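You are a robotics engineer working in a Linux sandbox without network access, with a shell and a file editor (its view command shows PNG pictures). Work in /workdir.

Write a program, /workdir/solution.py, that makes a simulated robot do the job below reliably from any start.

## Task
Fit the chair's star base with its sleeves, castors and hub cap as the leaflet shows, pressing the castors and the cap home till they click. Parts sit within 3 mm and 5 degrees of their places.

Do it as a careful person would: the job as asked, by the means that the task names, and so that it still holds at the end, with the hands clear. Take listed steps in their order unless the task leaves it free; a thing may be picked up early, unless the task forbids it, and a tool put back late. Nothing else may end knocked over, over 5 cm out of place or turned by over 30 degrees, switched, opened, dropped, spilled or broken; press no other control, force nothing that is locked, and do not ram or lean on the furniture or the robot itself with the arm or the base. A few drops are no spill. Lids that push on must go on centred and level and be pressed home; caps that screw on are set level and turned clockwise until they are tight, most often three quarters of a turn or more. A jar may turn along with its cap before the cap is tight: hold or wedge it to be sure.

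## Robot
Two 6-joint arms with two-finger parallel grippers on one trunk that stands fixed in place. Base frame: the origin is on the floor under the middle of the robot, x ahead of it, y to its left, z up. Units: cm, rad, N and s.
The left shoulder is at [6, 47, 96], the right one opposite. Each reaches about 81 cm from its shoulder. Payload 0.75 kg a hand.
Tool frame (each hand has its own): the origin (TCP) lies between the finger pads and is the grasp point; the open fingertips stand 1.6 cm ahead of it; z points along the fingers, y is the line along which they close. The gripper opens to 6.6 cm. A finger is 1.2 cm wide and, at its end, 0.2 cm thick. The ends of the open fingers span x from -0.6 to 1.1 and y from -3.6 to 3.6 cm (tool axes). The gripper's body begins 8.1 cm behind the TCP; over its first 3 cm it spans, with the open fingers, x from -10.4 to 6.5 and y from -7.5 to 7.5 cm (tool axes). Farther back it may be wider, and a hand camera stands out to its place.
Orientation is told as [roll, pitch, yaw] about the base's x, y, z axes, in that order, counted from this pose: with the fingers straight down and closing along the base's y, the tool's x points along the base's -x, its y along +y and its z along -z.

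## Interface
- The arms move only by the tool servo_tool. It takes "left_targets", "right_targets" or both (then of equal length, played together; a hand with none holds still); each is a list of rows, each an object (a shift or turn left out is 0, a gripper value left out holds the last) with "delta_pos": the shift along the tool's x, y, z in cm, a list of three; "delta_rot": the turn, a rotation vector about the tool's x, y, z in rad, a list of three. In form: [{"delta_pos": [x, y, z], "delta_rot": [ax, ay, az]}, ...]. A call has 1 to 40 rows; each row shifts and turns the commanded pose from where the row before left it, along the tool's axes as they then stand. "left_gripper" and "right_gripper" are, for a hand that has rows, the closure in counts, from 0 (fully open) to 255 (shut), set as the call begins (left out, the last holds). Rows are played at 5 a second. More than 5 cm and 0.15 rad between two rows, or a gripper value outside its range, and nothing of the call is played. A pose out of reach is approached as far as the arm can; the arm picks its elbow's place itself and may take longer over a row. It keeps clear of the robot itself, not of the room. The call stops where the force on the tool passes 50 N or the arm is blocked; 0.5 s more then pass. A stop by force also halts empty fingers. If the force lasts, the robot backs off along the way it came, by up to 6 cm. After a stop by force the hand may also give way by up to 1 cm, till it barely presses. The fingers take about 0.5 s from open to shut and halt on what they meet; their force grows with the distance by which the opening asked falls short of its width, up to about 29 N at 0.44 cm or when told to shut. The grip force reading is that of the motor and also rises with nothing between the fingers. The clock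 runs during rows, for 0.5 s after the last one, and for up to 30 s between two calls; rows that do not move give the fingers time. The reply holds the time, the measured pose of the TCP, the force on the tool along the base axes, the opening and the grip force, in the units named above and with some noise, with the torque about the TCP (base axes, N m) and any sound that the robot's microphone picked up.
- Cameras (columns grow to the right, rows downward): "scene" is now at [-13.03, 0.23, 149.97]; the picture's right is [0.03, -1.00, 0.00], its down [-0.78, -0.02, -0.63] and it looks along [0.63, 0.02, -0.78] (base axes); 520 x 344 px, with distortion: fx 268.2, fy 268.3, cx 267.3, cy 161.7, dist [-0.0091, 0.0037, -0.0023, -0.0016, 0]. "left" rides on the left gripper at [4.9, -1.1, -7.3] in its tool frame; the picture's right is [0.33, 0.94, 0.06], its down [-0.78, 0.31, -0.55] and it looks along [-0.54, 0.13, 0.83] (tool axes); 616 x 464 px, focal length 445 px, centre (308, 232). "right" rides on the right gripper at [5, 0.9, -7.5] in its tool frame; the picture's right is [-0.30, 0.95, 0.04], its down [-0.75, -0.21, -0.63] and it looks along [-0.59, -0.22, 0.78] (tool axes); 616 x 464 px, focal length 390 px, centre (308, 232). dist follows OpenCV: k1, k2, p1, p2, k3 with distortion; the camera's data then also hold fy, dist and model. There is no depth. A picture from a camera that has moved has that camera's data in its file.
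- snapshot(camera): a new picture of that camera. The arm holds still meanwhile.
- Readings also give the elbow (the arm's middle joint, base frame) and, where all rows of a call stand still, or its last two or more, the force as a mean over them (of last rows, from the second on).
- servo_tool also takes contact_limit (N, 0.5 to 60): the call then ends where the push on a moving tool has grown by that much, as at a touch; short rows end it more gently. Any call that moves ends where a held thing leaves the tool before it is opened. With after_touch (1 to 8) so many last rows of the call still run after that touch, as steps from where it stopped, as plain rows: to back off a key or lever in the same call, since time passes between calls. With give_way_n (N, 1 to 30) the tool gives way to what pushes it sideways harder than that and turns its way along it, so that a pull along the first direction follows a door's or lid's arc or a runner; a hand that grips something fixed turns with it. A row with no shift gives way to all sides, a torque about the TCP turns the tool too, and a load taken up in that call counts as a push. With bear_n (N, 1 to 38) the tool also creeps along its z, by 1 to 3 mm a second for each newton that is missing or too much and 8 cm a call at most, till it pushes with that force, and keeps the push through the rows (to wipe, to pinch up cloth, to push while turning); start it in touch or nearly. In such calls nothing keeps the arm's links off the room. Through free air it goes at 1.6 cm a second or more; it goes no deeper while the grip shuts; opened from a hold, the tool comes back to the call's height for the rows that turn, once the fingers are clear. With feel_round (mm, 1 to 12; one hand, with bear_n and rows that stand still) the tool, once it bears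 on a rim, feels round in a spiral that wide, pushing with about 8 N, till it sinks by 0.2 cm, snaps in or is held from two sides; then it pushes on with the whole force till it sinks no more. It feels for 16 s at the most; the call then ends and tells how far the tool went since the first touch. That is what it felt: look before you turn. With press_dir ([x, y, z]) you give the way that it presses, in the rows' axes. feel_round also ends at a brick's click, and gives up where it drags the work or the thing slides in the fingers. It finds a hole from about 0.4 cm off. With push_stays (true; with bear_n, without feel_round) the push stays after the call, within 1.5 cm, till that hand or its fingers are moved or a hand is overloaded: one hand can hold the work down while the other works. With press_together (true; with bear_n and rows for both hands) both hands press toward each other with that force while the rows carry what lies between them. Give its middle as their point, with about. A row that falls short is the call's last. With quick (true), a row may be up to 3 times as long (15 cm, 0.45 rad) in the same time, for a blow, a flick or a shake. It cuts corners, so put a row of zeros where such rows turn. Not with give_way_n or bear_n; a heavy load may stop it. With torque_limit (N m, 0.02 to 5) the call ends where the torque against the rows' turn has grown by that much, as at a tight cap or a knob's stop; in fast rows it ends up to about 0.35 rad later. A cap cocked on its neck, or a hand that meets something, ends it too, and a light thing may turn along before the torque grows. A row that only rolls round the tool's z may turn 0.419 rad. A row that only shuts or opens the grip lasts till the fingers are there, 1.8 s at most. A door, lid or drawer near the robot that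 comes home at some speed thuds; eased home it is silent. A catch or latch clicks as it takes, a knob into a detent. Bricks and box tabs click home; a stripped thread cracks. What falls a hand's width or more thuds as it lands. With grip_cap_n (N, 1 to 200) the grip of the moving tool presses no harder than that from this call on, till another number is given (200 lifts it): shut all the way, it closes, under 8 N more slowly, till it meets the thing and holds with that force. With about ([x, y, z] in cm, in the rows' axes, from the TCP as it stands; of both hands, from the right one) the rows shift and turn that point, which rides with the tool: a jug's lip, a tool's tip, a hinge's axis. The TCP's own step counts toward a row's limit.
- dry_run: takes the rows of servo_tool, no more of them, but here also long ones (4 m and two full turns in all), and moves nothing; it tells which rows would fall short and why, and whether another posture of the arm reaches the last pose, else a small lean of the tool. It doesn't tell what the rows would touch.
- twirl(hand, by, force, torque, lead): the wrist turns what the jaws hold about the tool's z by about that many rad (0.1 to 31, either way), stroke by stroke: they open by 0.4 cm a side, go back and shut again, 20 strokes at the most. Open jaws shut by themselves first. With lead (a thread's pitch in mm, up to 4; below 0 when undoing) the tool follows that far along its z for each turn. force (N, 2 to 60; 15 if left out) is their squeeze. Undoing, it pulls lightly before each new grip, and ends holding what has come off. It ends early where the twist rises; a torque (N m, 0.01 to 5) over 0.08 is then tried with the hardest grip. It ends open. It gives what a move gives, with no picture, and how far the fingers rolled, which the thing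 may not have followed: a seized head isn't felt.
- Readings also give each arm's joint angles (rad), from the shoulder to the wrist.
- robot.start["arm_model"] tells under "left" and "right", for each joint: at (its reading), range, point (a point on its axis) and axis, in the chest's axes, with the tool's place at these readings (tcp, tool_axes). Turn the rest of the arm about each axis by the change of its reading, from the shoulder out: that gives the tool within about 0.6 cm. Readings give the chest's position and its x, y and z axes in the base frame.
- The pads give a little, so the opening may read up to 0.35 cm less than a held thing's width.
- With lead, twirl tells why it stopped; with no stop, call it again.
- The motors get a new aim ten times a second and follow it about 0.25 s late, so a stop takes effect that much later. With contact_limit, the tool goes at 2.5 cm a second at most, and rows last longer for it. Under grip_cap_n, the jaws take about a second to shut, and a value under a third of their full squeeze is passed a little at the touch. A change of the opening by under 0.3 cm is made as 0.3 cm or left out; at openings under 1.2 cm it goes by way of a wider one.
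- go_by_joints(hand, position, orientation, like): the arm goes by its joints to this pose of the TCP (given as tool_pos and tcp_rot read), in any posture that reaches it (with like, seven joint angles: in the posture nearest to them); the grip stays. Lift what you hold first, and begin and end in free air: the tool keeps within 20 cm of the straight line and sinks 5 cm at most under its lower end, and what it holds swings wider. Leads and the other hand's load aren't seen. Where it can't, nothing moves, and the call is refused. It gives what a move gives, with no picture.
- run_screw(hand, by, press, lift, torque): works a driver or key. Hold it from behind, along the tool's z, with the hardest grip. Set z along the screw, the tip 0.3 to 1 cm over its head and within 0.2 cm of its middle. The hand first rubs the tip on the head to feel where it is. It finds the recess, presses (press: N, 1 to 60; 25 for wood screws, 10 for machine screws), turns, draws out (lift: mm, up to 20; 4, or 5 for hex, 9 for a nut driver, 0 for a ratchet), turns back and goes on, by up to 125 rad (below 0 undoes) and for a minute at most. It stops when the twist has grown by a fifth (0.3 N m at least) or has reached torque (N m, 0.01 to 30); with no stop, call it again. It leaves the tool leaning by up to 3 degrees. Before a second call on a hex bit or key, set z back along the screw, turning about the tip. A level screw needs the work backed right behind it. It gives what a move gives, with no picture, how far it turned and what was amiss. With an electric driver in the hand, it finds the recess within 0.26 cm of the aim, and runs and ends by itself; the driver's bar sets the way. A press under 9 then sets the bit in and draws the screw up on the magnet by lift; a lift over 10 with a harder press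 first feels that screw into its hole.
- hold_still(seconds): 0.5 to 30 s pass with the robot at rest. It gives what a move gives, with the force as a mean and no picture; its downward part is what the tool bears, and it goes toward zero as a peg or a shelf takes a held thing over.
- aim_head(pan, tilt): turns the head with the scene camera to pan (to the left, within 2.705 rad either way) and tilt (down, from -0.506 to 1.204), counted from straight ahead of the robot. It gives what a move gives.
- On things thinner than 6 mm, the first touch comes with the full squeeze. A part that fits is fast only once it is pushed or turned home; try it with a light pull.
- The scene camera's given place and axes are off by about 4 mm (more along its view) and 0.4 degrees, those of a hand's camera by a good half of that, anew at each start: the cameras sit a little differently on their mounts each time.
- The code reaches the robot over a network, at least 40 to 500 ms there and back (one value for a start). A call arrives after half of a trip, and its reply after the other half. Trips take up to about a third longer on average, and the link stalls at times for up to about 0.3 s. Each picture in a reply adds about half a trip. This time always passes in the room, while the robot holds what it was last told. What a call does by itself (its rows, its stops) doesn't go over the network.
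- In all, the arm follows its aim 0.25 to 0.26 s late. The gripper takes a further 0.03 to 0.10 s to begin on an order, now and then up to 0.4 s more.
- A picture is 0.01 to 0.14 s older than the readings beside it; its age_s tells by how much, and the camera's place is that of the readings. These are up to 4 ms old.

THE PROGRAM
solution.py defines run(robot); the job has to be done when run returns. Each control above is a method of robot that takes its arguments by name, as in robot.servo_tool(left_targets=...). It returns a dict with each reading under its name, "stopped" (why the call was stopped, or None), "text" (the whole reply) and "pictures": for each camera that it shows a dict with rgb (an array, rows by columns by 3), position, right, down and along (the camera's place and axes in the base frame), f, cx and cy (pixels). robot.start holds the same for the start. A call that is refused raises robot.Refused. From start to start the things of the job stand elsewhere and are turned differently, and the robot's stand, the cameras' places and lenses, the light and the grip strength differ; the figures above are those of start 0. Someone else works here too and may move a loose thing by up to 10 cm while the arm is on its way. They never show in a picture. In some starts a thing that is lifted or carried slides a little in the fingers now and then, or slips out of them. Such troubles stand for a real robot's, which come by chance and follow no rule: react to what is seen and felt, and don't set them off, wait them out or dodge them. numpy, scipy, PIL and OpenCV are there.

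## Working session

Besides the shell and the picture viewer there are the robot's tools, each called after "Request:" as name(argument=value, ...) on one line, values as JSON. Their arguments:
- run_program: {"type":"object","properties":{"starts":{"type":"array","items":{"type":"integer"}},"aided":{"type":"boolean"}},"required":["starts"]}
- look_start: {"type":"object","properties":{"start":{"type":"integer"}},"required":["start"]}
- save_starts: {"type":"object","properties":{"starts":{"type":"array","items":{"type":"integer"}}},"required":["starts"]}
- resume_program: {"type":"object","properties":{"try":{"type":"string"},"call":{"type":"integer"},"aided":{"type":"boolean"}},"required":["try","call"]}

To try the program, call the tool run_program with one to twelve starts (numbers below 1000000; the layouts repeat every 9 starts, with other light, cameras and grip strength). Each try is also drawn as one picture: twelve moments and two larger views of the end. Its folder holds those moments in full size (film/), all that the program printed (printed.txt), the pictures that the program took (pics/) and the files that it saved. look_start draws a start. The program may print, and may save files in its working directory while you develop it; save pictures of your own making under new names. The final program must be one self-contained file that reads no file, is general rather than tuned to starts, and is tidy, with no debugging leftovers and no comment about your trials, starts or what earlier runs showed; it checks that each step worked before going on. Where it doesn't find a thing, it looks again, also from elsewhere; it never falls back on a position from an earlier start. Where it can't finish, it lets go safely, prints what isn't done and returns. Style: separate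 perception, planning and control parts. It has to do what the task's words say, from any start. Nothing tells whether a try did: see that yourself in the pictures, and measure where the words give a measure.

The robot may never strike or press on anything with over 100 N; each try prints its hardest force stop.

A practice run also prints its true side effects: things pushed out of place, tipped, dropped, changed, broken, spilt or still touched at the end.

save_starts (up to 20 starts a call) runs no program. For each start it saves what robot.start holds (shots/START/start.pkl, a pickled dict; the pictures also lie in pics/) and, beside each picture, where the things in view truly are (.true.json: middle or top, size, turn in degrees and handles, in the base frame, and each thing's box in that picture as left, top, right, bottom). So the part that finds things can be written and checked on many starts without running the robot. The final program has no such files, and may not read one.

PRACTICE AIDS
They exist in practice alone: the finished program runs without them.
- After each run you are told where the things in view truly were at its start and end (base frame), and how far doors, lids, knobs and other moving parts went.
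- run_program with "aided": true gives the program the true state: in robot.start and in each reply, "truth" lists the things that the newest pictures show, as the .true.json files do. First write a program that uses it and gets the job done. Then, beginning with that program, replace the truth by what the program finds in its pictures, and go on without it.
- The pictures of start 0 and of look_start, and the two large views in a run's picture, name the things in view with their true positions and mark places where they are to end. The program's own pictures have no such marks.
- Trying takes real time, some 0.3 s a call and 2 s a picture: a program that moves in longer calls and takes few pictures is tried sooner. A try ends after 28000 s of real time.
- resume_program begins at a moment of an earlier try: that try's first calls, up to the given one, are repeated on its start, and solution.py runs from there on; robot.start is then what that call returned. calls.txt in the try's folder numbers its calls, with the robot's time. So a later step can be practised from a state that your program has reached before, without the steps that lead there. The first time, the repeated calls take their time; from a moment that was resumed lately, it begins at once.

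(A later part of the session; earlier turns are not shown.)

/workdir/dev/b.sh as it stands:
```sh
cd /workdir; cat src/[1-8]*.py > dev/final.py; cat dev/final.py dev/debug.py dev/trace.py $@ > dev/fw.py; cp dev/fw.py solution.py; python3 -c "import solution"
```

```bash
cd /workdir && cat dev/debug.py dev/trace.py dev/res.py dev/replay.py dev/ld.py dev/ed.py dev/sh.py dev/t.sh tmp/drop.py
```

```text
# ---- development wrapper
import pickle, time, traceback
np.set_printoptions(suppress=True, precision=2, linewidth=200)
class Spy:
    def __init__(s, robot): s.r=robot; s.start=robot.start; s.Refused=robot.Refused; s.log=[('start',{},robot.start)]; s.last=robot.start; s.truth=robot.start.get('truth'); s.sees=[]; s.moves=[]
    def __getattr__(s, name):
        def f(**k):
            r=getattr(s.r,name)(**k)
            small=dict(r); small['pictures']={c:{**p,'rgb':None} for c,p in r.get('pictures',{}).items()}
            s.log.append((name,k,small)); s.truth=r.get('truth')
            if 't' in r: s.last=r
            return r
        return f
SPY=None
KNOWN=('t:','_tool_pos','_tcp_rot','_wrist_force','_ft_torque','_finger_gap','_grasp_force','_joint angles','_elbow','joints allow','chest ','head pan','_mean force','stops so far')
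def extra(r): return [l for l in r['text'].split('\n') if not (l.startswith('t:') or any(k in l.split(':')[0] for k in KNOWN[1:]))]
def say(*a):
    with open('trace.txt','a') as h: _print(f'[{len(SPY.log)-1} {SPY.last["t"]:.0f}s]',*a,file=h)
import builtins; _print=builtins.print
def print(*a):
    _print(f'[{len(SPY.log)-1}]',*a); say('PRINT',*a)
_match=match
def match(view,shape,frame,doubt,screens=()):
    m=_match(view,shape,frame,doubt,screens)
    if SPY is not None:
        o=outline_of(view,shape,frame@nudge(m.step),screens,4.0)
        SPY.sees.append(dict(call=getattr(view,'call',None),camera=view.camera,n=len(shape),frame=frame,doubt=doubt,step=m.step,support=m.support,count=m.count,pixels=o.pixels.astype(np.float32)))
    return m
_vinit=View.__init__
def _v(s,*a):
    _vinit(s,*a); s.call=len(SPY.log)-1 if SPY else None
View.__init__=_v
def spied(robot,body):
    global SPY
    SPY=Spy(robot)
    try: body(SPY)
    except Exception: print(traceback.format_exc()[-1500:])
    finally: pickle.dump((SPY.log,SPY.sees),open('log.pkl','wb')); np.save('moves.npy',np.array(SPY.moves))

# ---- tracing
def wrap(cls,name,after=None,before=None):
    f=getattr(cls,name)
    def g(s,*a,**k):
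        if before: before(s,*a,**k)
        t=time.process_time(); r=f(s,*a,**k); CPU[name]=CPU.get(name,0)+time.process_time()-t
        if after: after(s,r,*a,**k)
        return r
    setattr(cls,name,g)
CPU={}
NAMES={'sleeve':'castor sleeve','castor':'twin castor','cap':'hub cap','base':'star base'}
def _see(w,ok,th,view,*a):
    s=SPY.sees[-1]; s['kind']=th.kind.name; s['ok']=ok; W=w.where(th,view.joints); ex=''
    s['carrier']='hand' if th.carrier in SIDES else 'table' if th.carrier is None else 'base'
    if th.carrier is not None: L=w.local(th); ex=f'local {L[:3,3]} up {np.degrees(np.arcsin(L[:2,2]))}'
    say('   see',th.kind.name,s['carrier'],view.camera,'ok' if ok else 'NO',round(s['support'],2),s['count'],'step',s['step'][:3],np.degrees(s['step'][3:]).round(1),'at',W[:3,3],'yaw %.1f'%np.degrees(heading(W[:,0])),ex)
wrap(World,'see',_see)
wrap(World,'see_fingers',lambda w,r,v: say('   fingers',round(SPY.sees[-1]['support'],2),w.belief['mount',v.camera][:3]))
def _call(rig,r,control,**k):
    e=extra(r)
    if r['stopped'] or e: say('  !!',control,r['stopped'] or '',*e)
wrap(Rig,'call',_call)
def _follow(rig,r,paths,push=0.0,**k):
    for s,p in paths.items():
        a=rig.arms[s]; SPY.moves.append(np.r_[len(SPY.log)-1,s=='left',len(paths),push,a.linkage.overhang(a.q),a.way,a.linkage.solve(a.aim)-a.q,rig.readings_for(s,p[-1])-a.q,a.q])
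        T=rig.tool(s); g=p[-1]; say('  ',s,len(p),'to',g[:3,3].round(1),'err',T[:3,3]-g[:3,3],'rot %.1f'%np.degrees(np.linalg.norm(step_between(g,T)[3:])),f'push {push}' if push else '','F',rig.arms[s].force.round(0),'gap',rig.arms[s].gap)
wrap(Rig,'follow',_follow)
wrap(Planner,'grasp',lambda p,g,side,part,seat: say('GRASP',seat.name,p.world.middle(part),'tilt %.0f'%np.degrees(np.pi-lean(g.hold)),'yaw %.0f'%np.degrees(heading(-(p.world.where(part)@g.hold)[:,0])),'seat yaw %.0f'%np.degrees(g.yaw)))
wrap(Planner,'working_pose',lambda p,f: say('WORKING',f[:3,3],np.degrees(heading(f[:,0])),'hub',p.world.middle(p.world.base),'size',p.world.size,[(t.kind.name,p.world.middle(t).round(1).tolist()) for t in p.world.things]))
wrap(Planner,'turning_hold',lambda p,h,side,*a: say('HOLD',side,'tilt %.0f'%np.degrees(np.pi-lean(h))))
wrap(Fitter,'height_over',lambda f,h,part,seat: say('HEIGHT %.2f'%h,seat.name,'tip',(moved(f.world.where(part,f.rig.joints()),[0,0,-part.kind.foot*f.world.size])-f.planner.seat_point(seat))[:2]))
wrap(Fitter,'make_sure',lambda f,r,side,part,seat,*a: say('HOME',seat.name,f.world.local(part)[:3,3]-f.world.sized(seat.point),'lean %.1f'%np.degrees(lean(f.world.local(part)))))
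wrap(Fitter,'turn_base',None,lambda f,*a: say('TURN',*a))
wrap(Fitter,'drag_base',lambda f,r,legs,goal: say('MISS',f.world.local(f.world.base)[:2,3]-goal[:2,3],'%.1f'%np.degrees(step_between(goal,f.world.local(f.world.base))[5])))
wrap(World,'sightings'); wrap(Rig,'look')
KINDS={k.name:k for k in (BASE,SLEEVE,CASTOR,CAP)}
class _P(pickle.Pickler):
    def persistent_id(s,o):
        if isinstance(o,Kind): return 'kind '+o.name
        if isinstance(o,Spy): return 'robot'
        if isinstance(o,type) and globals().get(o.__name__) is o and o.__module__==__name__: return 'class '+o.__name__
class _U(pickle.Unpickler):
    def persistent_load(s,i): return SPY if i=='robot' else KINDS[i[5:]] if i.startswith('kind') else globals()[i[6:]]
def checkpoint(f,*a):
    try:
        with open(f'ck_{len(SPY.log)-1}.pkl','wb') as h: _P(h).dump((f,a))
    except Exception as e: print('no checkpoint',e)
def restore(path): return _U(open(path,'rb')).load()
wrap(Fitter,'fit',None,checkpoint); wrap(Fitter,'turn_base',None,checkpoint); wrap(Fitter,'insert',None,checkpoint)
_run=run
def run(robot):
    spied(robot,_run); say('cpu',{k:round(v) for k,v in CPU.items() if v>2})

# ---- resume from a checkpoint
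def _resume(robot):
    f,a=restore(CK)
    for arm in f.rig.arms.values():
        if not hasattr(arm,'trims'): arm.trims=np.zeros((2,6))
    try: BODY(f,*a)
    except Trouble as t: print('Stopped',t)
    f.stand_clear()
def run(robot): spied(robot,_resume)
"""replay.py run : run dev/fw.py offline on the logged replies of a run (writes checkpoints into tmp/replay)"""
import sys,os; sys.path.insert(0,'/workdir/dev')
from ld import *
import fw
run=glob.glob('/workdir/runs/'+sys.argv[1])[0]; log,sees,fmap=load_run(run)
class Fake:
    start=log[0][2]; i=0
    class Refused(Exception): pass
    def __getattr__(s,name):
        def f(**k):
            s.i+=1; n,a,r=log[s.i]; assert n==name,(s.i,n,name); r=dict(r)
            if name=='snapshot': r['pictures']={c:pic(log,fmap,s.i,c) for c in r['pictures']}
            return r
        return f
os.makedirs('/workdir/tmp/replay',exist_ok=True); os.chdir('/workdir/tmp/replay'); fw.run(Fake())
import sys,pickle,glob,json,os,cv2,numpy as np
from PIL import Image
def load_run(run):
    """log with rgb restored"""
    log,sees=pickle.load(open(run+'/log.pkl','rb'))
    files=sorted(glob.glob(run+'/pics/*.png'),key=lambda f:int(os.path.basename(f).split('_')[0]))
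    files=[f for f in files if not os.path.basename(f).startswith('000')]
    k=0; fmap={}
    for i,(n,a,r) in enumerate(log):
        if i==0: continue
        for c,p in r.get('pictures',{}).items():
            while k<len(files) and not files[k].endswith(c+'.png'): k+=1
            if k<len(files): fmap[i,c]=files[k]
            k+=1
    return log,sees,fmap
def pic(log,fmap,i,c):
    p=dict(log[i][2]['pictures'][c]); p['rgb']=np.array(Image.open(fmap[i,c]).convert('RGB')); return p
def sub(f,a,b):
    s=open(f).read(); assert a in s,(f,a); open(f,'w').write(s.replace(a,b))
def between(f,a,b,new):
    s=open(f).read(); i=s.index(a); j=s.index(b,i) if b else len(s); open(f,'w').write(s[:i]+new+s[j:])
G,H,V,B,P,C,L,J=['/workdir/src/'+n+'.py' for n in('10_geometry','20_shapes','30_vision','35_belief','50_planning','60_control','70_scout','80_job')]
"""sh.py run cols scale calls... : montage of the pictures of these calls, with matched outlines"""
import sys; sys.path.insert(0,'/workdir/dev')
from ld import *
from mont import mont
run=glob.glob('/workdir/runs/'+sys.argv[1])[0]; log,sees,fmap=load_run(run); ims=[]; want=[]
for a in sys.argv[4:]:
    if '-' in a: want+=list(range(int(a.split('-')[0]),int(a.split('-')[1])+1))
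    else: want.append(int(a))
for i in want:
    for (j,c),f in fmap.items():
        if j!=i: continue
        im=cv2.imread(f); im=(255*(im/255.)**.8).astype(np.uint8); txt=f'{i} {c}'
        for s in sees:
            if s['call']==i and not os.environ.get('RAW'):
                txt+=' %.2f'%s['support']
                for p in s['pixels']: cv2.circle(im,tuple(np.rint(p).astype(int).tolist()),1,(0,255,0) if s['support']>.6 else (0,0,255),-1)
        if c!='scene': im=im[::-1,::-1].copy()
        cv2.putText(im,txt,(4,20),0,.7,(0,255,255),2); ims.append(im)
mont(ims,'/workdir/tmp/m1.png',int(sys.argv[2]),float(sys.argv[3]))
awk -v a=$2 -v b=$3 '{n=substr($1,2)+0} n>=a&&n<=b' /workdir/runs/$1/trace.txt | cut -c1-${W:-200}

def _drop(robot):
    f=Fitter(robot); f.get_bearings(); rig,w,p=f.rig,f.world,f.planner
    rng=np.random.default_rng(int(w.size*1e6)); far=rng.random()<0.4
    for kind in (SLEEVE,CASTOR,CAP):
        side=f.hand_for(kind); seat=HUB_SEAT if kind is CAP else leg_seat(kind,-outward(side))
        for i in range(3 if kind is not CAP else 1):
            if not w.loose(kind): break
            if kind is not CAP and i: w.forget(min(w.loose(kind), key=lambda t: apart(w.middle(t), w.linkages[side].shoulder)))
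            if not w.loose(kind): break
            try: part,g=f.take(side,seat)
            except Setback: continue
            if far: rig.glide(side,shift(0,-8*outward(side),6)@rig.tool(side),2.0)
            else: rig.glide(side,shift(*rng.normal(size=2)*0.4)@rig.tool(side))
            place=rig.tool(side)[:3,3]; rig.grip(side,OPEN_GAP,rest=8); w.forget(part); rig.lift(side,3)
            say('DROP',kind.name,place,far)
            for swing in (0,0.7,-0.7):
                v=f.scout.view_from(side,p.viewpoint(side,np.r_[place[:2],w.table+3],33,swing)); checkpoint(f,side,kind,place)
    f.stand_clear()
def run(robot): spied(robot,_drop)
```

```bash
cd /workdir && bash dev/b.sh && tail -5 solution.py && ls runs/019_start1 | head -50 && grep -h DROP runs/019_start*/trace.txt
```

```text
def restore(path): return _U(open(path,'rb')).load()
wrap(Fitter,'fit',None,checkpoint); wrap(Fitter,'turn_base',None,checkpoint); wrap(Fitter,'insert',None,checkpoint)
_run=run
def run(robot):
    spied(robot,_run); say('cpu',{k:round(v) for k,v in CPU.items() if v>2})
calls.txt
ck_114.pkl
ck_116.pkl
ck_118.pkl
ck_131.pkl
ck_133.pkl
ck_135.pkl
ck_152.pkl
ck_154.pkl
ck_156.pkl
ck_44.pkl
ck_46.pkl
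ck_48.pkl
ck_61.pkl
ck_63.pkl
ck_65.pkl
ck_78.pkl
ck_80.pkl
ck_82.pkl
ck_95.pkl
ck_97.pkl
ck_99.pkl
film
film.png
log.pkl
moves.npy
pics
printed.txt
solution.py
trace.txt
[42 105s] DROP sleeve [30.86 36.97 82.64] False
[59 140s] DROP sleeve [43.6  35.8  82.76] False
[76 176s] DROP sleeve [53.31 35.57 82.52] False
[93 209s] DROP castor [ 34.49 -46.46  85.09] False
[112 245s] DROP castor [ 44.32 -46.28  85.3 ] False
[129 278s] DROP castor [ 54.47 -35.56  84.66] False
[150 325s] DROP cap [39.53 51.4  80.49] False
[44 107s] DROP sleeve [29.59 41.37 84.15] False
[61 141s] DROP sleeve [43.23 39.9  83.83] False
[78 175s] DROP sleeve [53.78 44.69 83.76] False
[95 207s] DROP castor [ 41.56 -42.26  86.41] False
[112 237s] DROP castor [ 51.7  -40.59  85.92] False
[129 268s] DROP castor [ 59.27 -30.44  85.98] False
[146 303s] DROP cap [29.9  49.19 81.71] False
[42 97s] DROP sleeve [42.96 29.11 88.64] True
[59 132s] DROP sleeve [51.79 25.69 87.9 ] True
[76 167s] DROP sleeve [62.26 27.74 88.05] True
[93 198s] DROP castor [ 36.7  -39.28  90.14] True
[110 230s] DROP castor [ 46.11 -39.76  90.32] True
[127 261s] DROP castor [ 56.41 -31.45  90.42] True
[146 296s] DROP cap [52.37 34.02 86.17] True
[42 103s] DROP sleeve [35.91 35.77 82.82] False
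[59 138s] DROP sleeve [45.83 35.31 82.66] False
[78 176s] DROP sleeve [59.28 32.19 82.64] False
[95 208s] DROP castor [ 31.9  -49.19  84.7 ] False
[112 241s] DROP castor [ 43.04 -49.9   84.77] False
[129 273s] DROP castor [ 51.48 -41.45  84.77] False
[146 308s] DROP cap [53.64 39.58 80.23] False
[44 104s] DROP sleeve [33.93 33.89 83.01] False
[68 149s] DROP sleeve [34.12 34.04 82.83] False
[85 178s] DROP castor [ 34.13 -48.53  85.54] False
[102 207s] DROP castor [ 43.53 -47.92  85.13] False
[119 236s] DROP castor [ 54.16 -39.65  85.2 ] False
[136 270s] DROP cap [58.2  49.12 80.47] False
[42 97s] DROP sleeve [35.3  31.9  82.63] False
[59 130s] DROP sleeve [46.24 36.14 82.76] False
[76 163s] DROP sleeve [57.25 36.84 82.42] False
[93 194s] DROP castor [ 42.03 -49.77  84.94] False
[110 225s] DROP castor [ 52.25 -49.    85.07] False
[129 258s] DROP castor [ 63.28 -38.17  84.42] False
[148 292s] DROP cap [54.12 45.16 80.14] False
[44 114s] DROP sleeve [44.92 43.78 83.12] False
[61 150s] DROP sleeve [50.06 43.87 82.69] False
[78 186s] DROP sleeve [64.88 44.92 82.74] False
[95 220s] DROP castor [ 44.83 -37.95  84.55] False
[112 254s] DROP castor [ 55.12 -38.74  84.69] False
[129 287s] DROP castor [ 64.37 -29.81  84.66] False
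[146 322s] DROP cap [68.33 52.96 80.3 ] False
[44 107s] DROP sleeve [34.25 39.22 88.52] True
[61 142s] DROP sleeve [45.72 38.33 88.22] True
[78 176s] DROP sleeve [55.94 38.79 88.33] True
[95 208s] DROP castor [ 35.4  -30.62  90.86] True
[112 240s] DROP castor [ 44.93 -30.79  90.62] True
[129 273s] DROP castor [ 54.68 -21.26  89.97] True
[148 308s] DROP cap [47.05 50.24 85.78] True
```

Request:
run_program(starts=[9,28,118,119,120,121,122,123], aided=true)

```text
start 9: the program ran to its end; ended at 878 s after 420 calls; force stops 0; side effects: none; picture: runs/020_start9/film.png
truly, at the start (base frame, cm): star base middle [61.0, 17.1, 76.5], turned -92.0 degrees; castor sleeve middle [42.6, 50.1, 76.6], turned -95.0 degrees; castor sleeve middle [47.9, 50.7, 76.6], turned -87.0 degrees; castor sleeve middle [52.4, 50.6, 76.6], turned -90.0 degrees; castor sleeve middle [56.4, 49.7, 76.6], turned -101.0 degrees; castor sleeve middle [64.5, 50.3, 76.6], turned -84.0 degrees; twin castor middle [47.6, -25.4, 78.5], turned 2.0 degrees; twin castor middle [48.0, -34.8, 78.5], turned 2.0 degrees; twin castor middle [57.3, -25.0, 78.5], turned 2.0 degrees; twin castor middle [57.7, -34.4, 78.5], turned 2.0 degrees; twin castor middle [67.1, -24.7, 78.5], turned 2.0 degrees; hub cap middle [40.2, 62.0, 75.1], turned 100.0 degrees
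truly, at the end (base frame, cm): star base middle [56.9, 8.7, 76.5], turned -80.0 degrees; castor sleeve middle [80.7, -1.2, 77.4], turned 82.0 degrees; twin castor middle [74.1, 26.5, 80.9], turned 178.0 degrees; twin castor middle [47.2, 28.8, 80.9], turned -114.0 degrees; twin castor middle [57.2, -13.8, 80.9], turned 33.0 degrees; twin castor middle [80.3, 0.2, 80.9], turned 106.0 degrees; twin castor middle [36.4, 6.1, 80.9], turned 60.0 degrees; hub cap middle [59.1, 9.1, 79.4], turned 125.0 degrees
[420] All parts are fitted.

start 28: the program ran to its end; ended at 923 s after 421 calls; force stops 0; side effects: none; picture: runs/020_start28/film.png
truly, at the start (base frame, cm): star base middle [53.3, 0.7, 76.1], turned -89.0 degrees; castor sleeve middle [30.2, 37.1, 76.3], turned -73.0 degrees; castor sleeve middle [38.7, 36.6, 76.3], turned -106.0 degrees; castor sleeve middle [42.5, 36.1, 76.3], turned -102.0 degrees; castor sleeve middle [46.5, 36.5, 76.3], turned -82.0 degrees; twin castor middle [35.0, -36.2, 78.2], turned 0.0 degrees; twin castor middle [35.1, -45.9, 78.2], turned 0.0 degrees; twin castor middle [45.0, -36.1, 78.2], turned 0.0 degrees; twin castor middle [45.1, -45.8, 78.2], turned 0.0 degrees; twin castor middle [55.1, -36.1, 78.2], turned 0.0 degrees; hub cap middle [38.4, 51.4, 74.6], turned 106.0 degrees
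truly, at the end (base frame, cm): star base middle [48.7, 1.4, 76.1], turned -89.0 degrees; castor sleeve middle [26.4, 1.1, 77.1], turned -35.0 degrees; castor sleeve middle [43.8, -22.1, 77.1], turned 37.0 degrees; castor sleeve middle [71.2, -12.8, 77.1], turned 111.0 degrees; twin castor middle [69.2, 16.1, 80.6], turned 180.0 degrees; twin castor middle [42.6, 23.3, 80.6], turned -112.0 degrees; twin castor middle [45.0, -21.2, 80.6], turned 35.0 degrees; twin castor middle [70.7, -11.3, 80.6], turned 107.0 degrees; twin castor middle [27.0, 2.5, 80.6], turned 68.0 degrees; hub cap middle [51.1, 1.4, 79.1], turned -44.0 degrees
[421] All parts are fitted.

start 118: the program ran to its end; ended at 673 s after 320 calls; force stops 0; side effects: none; picture: runs/020_start118/film.png
truly, at the start (base frame, cm): star base middle [53.3, 0.7, 76.1], turned -89.0 degrees; castor sleeve middle [30.2, 37.1, 76.3], turned -73.0 degrees; castor sleeve middle [38.7, 36.6, 76.3], turned -106.0 degrees; castor sleeve middle [42.5, 36.1, 76.3], turned -102.0 degrees; castor sleeve middle [46.5, 36.5, 76.3], turned -82.0 degrees; castor sleeve middle [53.0, 35.9, 76.3], turned -72.0 degrees; twin castor middle [35.0, -36.2, 78.2], turned 0.0 degrees; twin castor middle [35.1, -45.9, 78.2], turned 0.0 degrees; twin castor middle [45.0, -36.1, 78.2], turned 0.0 degrees; twin castor middle [45.1, -45.8, 78.2], turned 0.0 degrees; twin castor middle [55.1, -36.1, 78.2], turned 0.0 degrees; hub cap middle [38.4, 51.4, 74.6], turned 106.0 degrees
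truly, at the end (base frame, cm): star base middle [54.8, 1.6, 76.1], turned 59.0 degrees; castor sleeve middle [47.1, -21.1, 77.1], turned 77.0 degrees; castor sleeve middle [43.4, 25.5, 77.1], turned -98.0 degrees; castor sleeve middle [50.3, 38.8, 75.7], turned -112.0 degrees; twin castor middle [35.0, -36.2, 78.2], turned 0.0 degrees; twin castor middle [35.1, -45.9, 78.2], turned 0.0 degrees; twin castor middle [45.0, -36.1, 78.2], turned 0.0 degrees; twin castor middle [45.1, -45.8, 78.2], turned 0.0 degrees; twin castor middle [55.1, -36.1, 78.2], turned 0.0 degrees; hub cap middle [38.4, 51.4, 74.6], turned 106.0 degrees
[214] sleeve of leg 4: the part is not where it was; trying again
[259] sleeve of leg 4: the part is not where it was; trying again
[268] sleeve of leg 4: the part is not where it was; trying again
[316] Stopped: no loose sleeve can be found.
[320] Not done: sleeve of leg 4, castor of leg 1, castor of leg 2, castor of leg 3, castor of leg 4, castor of leg 5, hub cap

start 119: the program ran to its end; ended at 837 s after 417 calls; force stops 0; side effects: none; picture: runs/020_start119/film.png
truly, at the start (base frame, cm): star base middle [52.1, 8.3, 77.4], turned -86.0 degrees; castor sleeve middle [29.1, 41.6, 77.5], turned -74.0 degrees; castor sleeve middle [36.2, 39.6, 77.5], turned -81.0 degrees; castor sleeve middle [42.3, 40.0, 77.5], turned -69.0 degrees; castor sleeve middle [45.7, 41.9, 77.5], turned -94.0 degrees; castor sleeve middle [52.8, 45.0, 77.5], turned -78.0 degrees; twin castor middle [41.6, -32.7, 79.4], turned 6.0 degrees; twin castor middle [42.5, -41.9, 79.4], turned 6.0 degrees; twin castor middle [51.2, -31.7, 79.4], turned 6.0 degrees; twin castor middle [52.2, -40.9, 79.4], turned 6.0 degrees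; twin castor middle [60.8, -30.7, 79.4], turned 6.0 degrees; hub cap middle [29.8, 49.5, 75.9], turned 99.0 degrees
truly, at the end (base frame, cm): star base middle [48.7, 6.4, 77.4], turned -76.0 degrees; castor sleeve middle [72.9, -1.8, 78.3], turned 84.0 degrees; twin castor middle [64.6, 25.2, 81.7], turned 178.0 degrees; twin castor middle [37.7, 25.6, 81.7], turned -111.0 degrees; twin castor middle [50.5, -15.8, 81.7], turned 36.0 degrees; twin castor middle [72.4, -0.4, 81.7], turned 108.0 degrees; twin castor middle [28.5, 2.5, 81.7], turned 66.0 degrees; hub cap middle [50.9, 7.0, 80.2], turned 92.0 degrees
[417] All parts are fitted.

start 120: the program ran to its end; ended at 804 s after 434 calls; force stops 0; side effects: none; picture: runs/020_start120/film.png
truly, at the start (base frame, cm): star base middle [53.2, 1.2, 76.0], turned -97.0 degrees; castor sleeve middle [42.4, 36.7, 76.1], turned -86.0 degrees; castor sleeve middle [47.1, 33.3, 76.1], turned -102.0 degrees; castor sleeve middle [51.2, 33.2, 76.1], turned -81.0 degrees; castor sleeve middle [57.8, 32.9, 76.1], turned -92.0 degrees; castor sleeve middle [62.2, 35.3, 76.1], turned -102.0 degrees; twin castor middle [37.0, -38.5, 77.9], turned -5.0 degrees; twin castor middle [36.1, -47.5, 77.9], turned -5.0 degrees; twin castor middle [46.3, -39.4, 77.9], turned -5.0 degrees; twin castor middle [45.5, -48.4, 77.9], turned -5.0 degrees; twin castor middle [55.7, -40.3, 77.9], turned -5.0 degrees; hub cap middle [51.6, 40.7, 74.6], turned 96.0 degrees
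truly, at the end (base frame, cm): star base middle [49.3, 0.8, 76.0], turned -91.0 degrees; castor sleeve middle [69.8, -13.2, 76.9], turned 107.0 degrees; twin castor middle [69.0, 13.9, 80.2], turned 178.0 degrees; twin castor middle [44.3, 21.5, 80.2], turned -115.0 degrees; twin castor middle [45.1, -20.1, 80.2], turned 33.0 degrees; twin castor middle [69.4, -11.8, 80.2], turned 106.0 degrees; twin castor middle [29.1, 2.7, 80.2], turned 66.0 degrees; hub cap middle [51.5, 0.8, 78.7], turned 143.0 degrees
[80] sleeve of leg 1: the part is not where it was; trying again
[434] All parts are fitted.

start 121: the program ran to its end; ended at 850 s after 433 calls; force stops 0; side effects: none; picture: runs/020_start121/film.png
truly, at the start (base frame, cm): star base middle [51.3, -3.2, 76.1], turned -85.0 degrees; castor sleeve middle [34.9, 35.9, 76.3], turned -103.0 degrees; castor sleeve middle [39.6, 35.8, 76.3], turned -104.0 degrees; castor sleeve middle [45.1, 35.3, 76.3], turned -106.0 degrees; castor sleeve middle [53.0, 33.7, 76.3], turned -89.0 degrees; castor sleeve middle [58.5, 32.6, 76.3], turned -92.0 degrees; twin castor middle [32.3, -39.9, 78.1], turned -5.0 degrees; twin castor middle [31.6, -49.1, 78.1], turned -5.0 degrees; twin castor middle [41.8, -40.7, 78.1], turned -5.0 degrees; twin castor middle [41.1, -49.9, 78.1], turned -5.0 degrees; twin castor middle [51.4, -41.6, 78.1], turned -5.0 degrees; hub cap middle [52.5, 39.3, 74.7], turned 68.0 degrees
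truly, at the end (base frame, cm): star base middle [46.8, 0.5, 76.1], turned -89.0 degrees; castor sleeve middle [42.3, -21.9, 77.0], turned 7.0 degrees; castor sleeve middle [68.3, -12.8, 77.0], turned 109.0 degrees; twin castor middle [66.2, 14.7, 80.4], turned -180.0 degrees; twin castor middle [40.9, 21.3, 80.4], turned -107.0 degrees; twin castor middle [43.4, -21.0, 80.4], turned 36.0 degrees; twin castor middle [67.8, -11.4, 80.4], turned 108.0 degrees; twin castor middle [26.2, 1.4, 80.4], turned 67.0 degrees; hub cap middle [49.0, 0.6, 78.9], turned 111.0 degrees
[433] All parts are fitted.

start 122: the program ran to its end; ended at 568 s after 263 calls; force stops 0; side effects: none; picture: runs/020_start122/film.png
truly, at the start (base frame, cm): star base middle [49.3, -4.1, 76.2], turned -96.0 degrees; castor sleeve middle [33.0, 33.6, 76.4], turned -101.0 degrees; castor sleeve middle [40.2, 33.1, 76.4], turned -85.0 degrees; castor sleeve middle [45.8, 37.0, 76.4], turned -86.0 degrees; castor sleeve middle [52.8, 34.6, 76.4], turned -74.0 degrees; castor sleeve middle [58.1, 33.3, 76.4], turned -81.0 degrees; twin castor middle [34.4, -38.9, 78.3], turned -2.0 degrees; twin castor middle [34.0, -48.4, 78.3], turned -2.0 degrees; twin castor middle [44.3, -39.3, 78.3], turned -2.0 degrees; twin castor middle [43.9, -48.9, 78.3], turned -2.0 degrees; twin castor middle [54.2, -39.8, 78.3], turned -2.0 degrees; hub cap middle [58.1, 47.2, 74.8], turned 110.0 degrees
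truly, at the end (base frame, cm): star base middle [50.2, -1.2, 76.2], turned 56.0 degrees; castor sleeve middle [41.6, -23.4, 77.2], turned 35.0 degrees; castor sleeve middle [68.5, -13.5, 77.2], turned 110.0 degrees; castor sleeve middle [42.2, 34.3, 75.8], turned -59.0 degrees; castor sleeve middle [67.5, 15.1, 77.2], turned -167.0 degrees; castor sleeve middle [40.0, 22.9, 77.2], turned -103.0 degrees; twin castor middle [34.4, -38.9, 78.3], turned -2.0 degrees; twin castor middle [34.0, -48.4, 78.3], turned -2.0 degrees; twin castor middle [44.3, -39.3, 78.3], turned -2.0 degrees; twin castor middle [43.9, -48.9, 78.3], turned -2.0 degrees; twin castor middle [54.2, -39.8, 78.3], turned -2.0 degrees; hub cap middle [58.1, 47.2, 74.8], turned 110.0 degrees
[136] sleeve of leg 2: the part is not where it was; trying again
[211] sleeve of leg 4: the part is not where it was; trying again
[259] Stopped: no loose sleeve can be found.
[263] Not done: sleeve of leg 4, castor of leg 1, castor of leg 2, castor of leg 3, castor of leg 4, castor of leg 5, hub cap

start 123: the program ran to its end; ended at 899 s after 419 calls; force stops 0; side effects: none; picture: runs/020_start123/film.png
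truly, at the start (base frame, cm): star base middle [53.4, -1.7, 76.2], turned -89.0 degrees; castor sleeve middle [35.0, 32.2, 76.4], turned -104.0 degrees; castor sleeve middle [41.5, 34.2, 76.4], turned -83.0 degrees; castor sleeve middle [45.7, 36.5, 76.4], turned -70.0 degrees; castor sleeve middle [51.9, 36.3, 76.4], turned -82.0 degrees; castor sleeve middle [57.0, 37.1, 76.4], turned -75.0 degrees; twin castor middle [43.7, -39.7, 78.4], turned 5.0 degrees; twin castor middle [44.6, -49.4, 78.4], turned 5.0 degrees; twin castor middle [53.8, -38.9, 78.4], turned 5.0 degrees; twin castor middle [54.6, -48.5, 78.4], turned 5.0 degrees; twin castor middle [63.8, -38.0, 78.4], turned 5.0 degrees; hub cap middle [53.5, 45.3, 74.7], turned 55.0 degrees
truly, at the end (base frame, cm): star base middle [49.3, 1.0, 76.2], turned -90.0 degrees; castor sleeve middle [71.7, -13.6, 77.2], turned 107.0 degrees; twin castor middle [43.4, 23.1, 80.8], turned -114.0 degrees; twin castor middle [70.1, 15.6, 80.8], turned 177.0 degrees; twin castor middle [45.3, -21.7, 80.8], turned 34.0 degrees; twin castor middle [71.3, -12.1, 80.8], turned 105.0 degrees; twin castor middle [27.5, 2.4, 80.8], turned 67.0 degrees; hub cap middle [51.6, 1.0, 79.2], turned 25.0 degrees
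[419] All parts are fitted.
```

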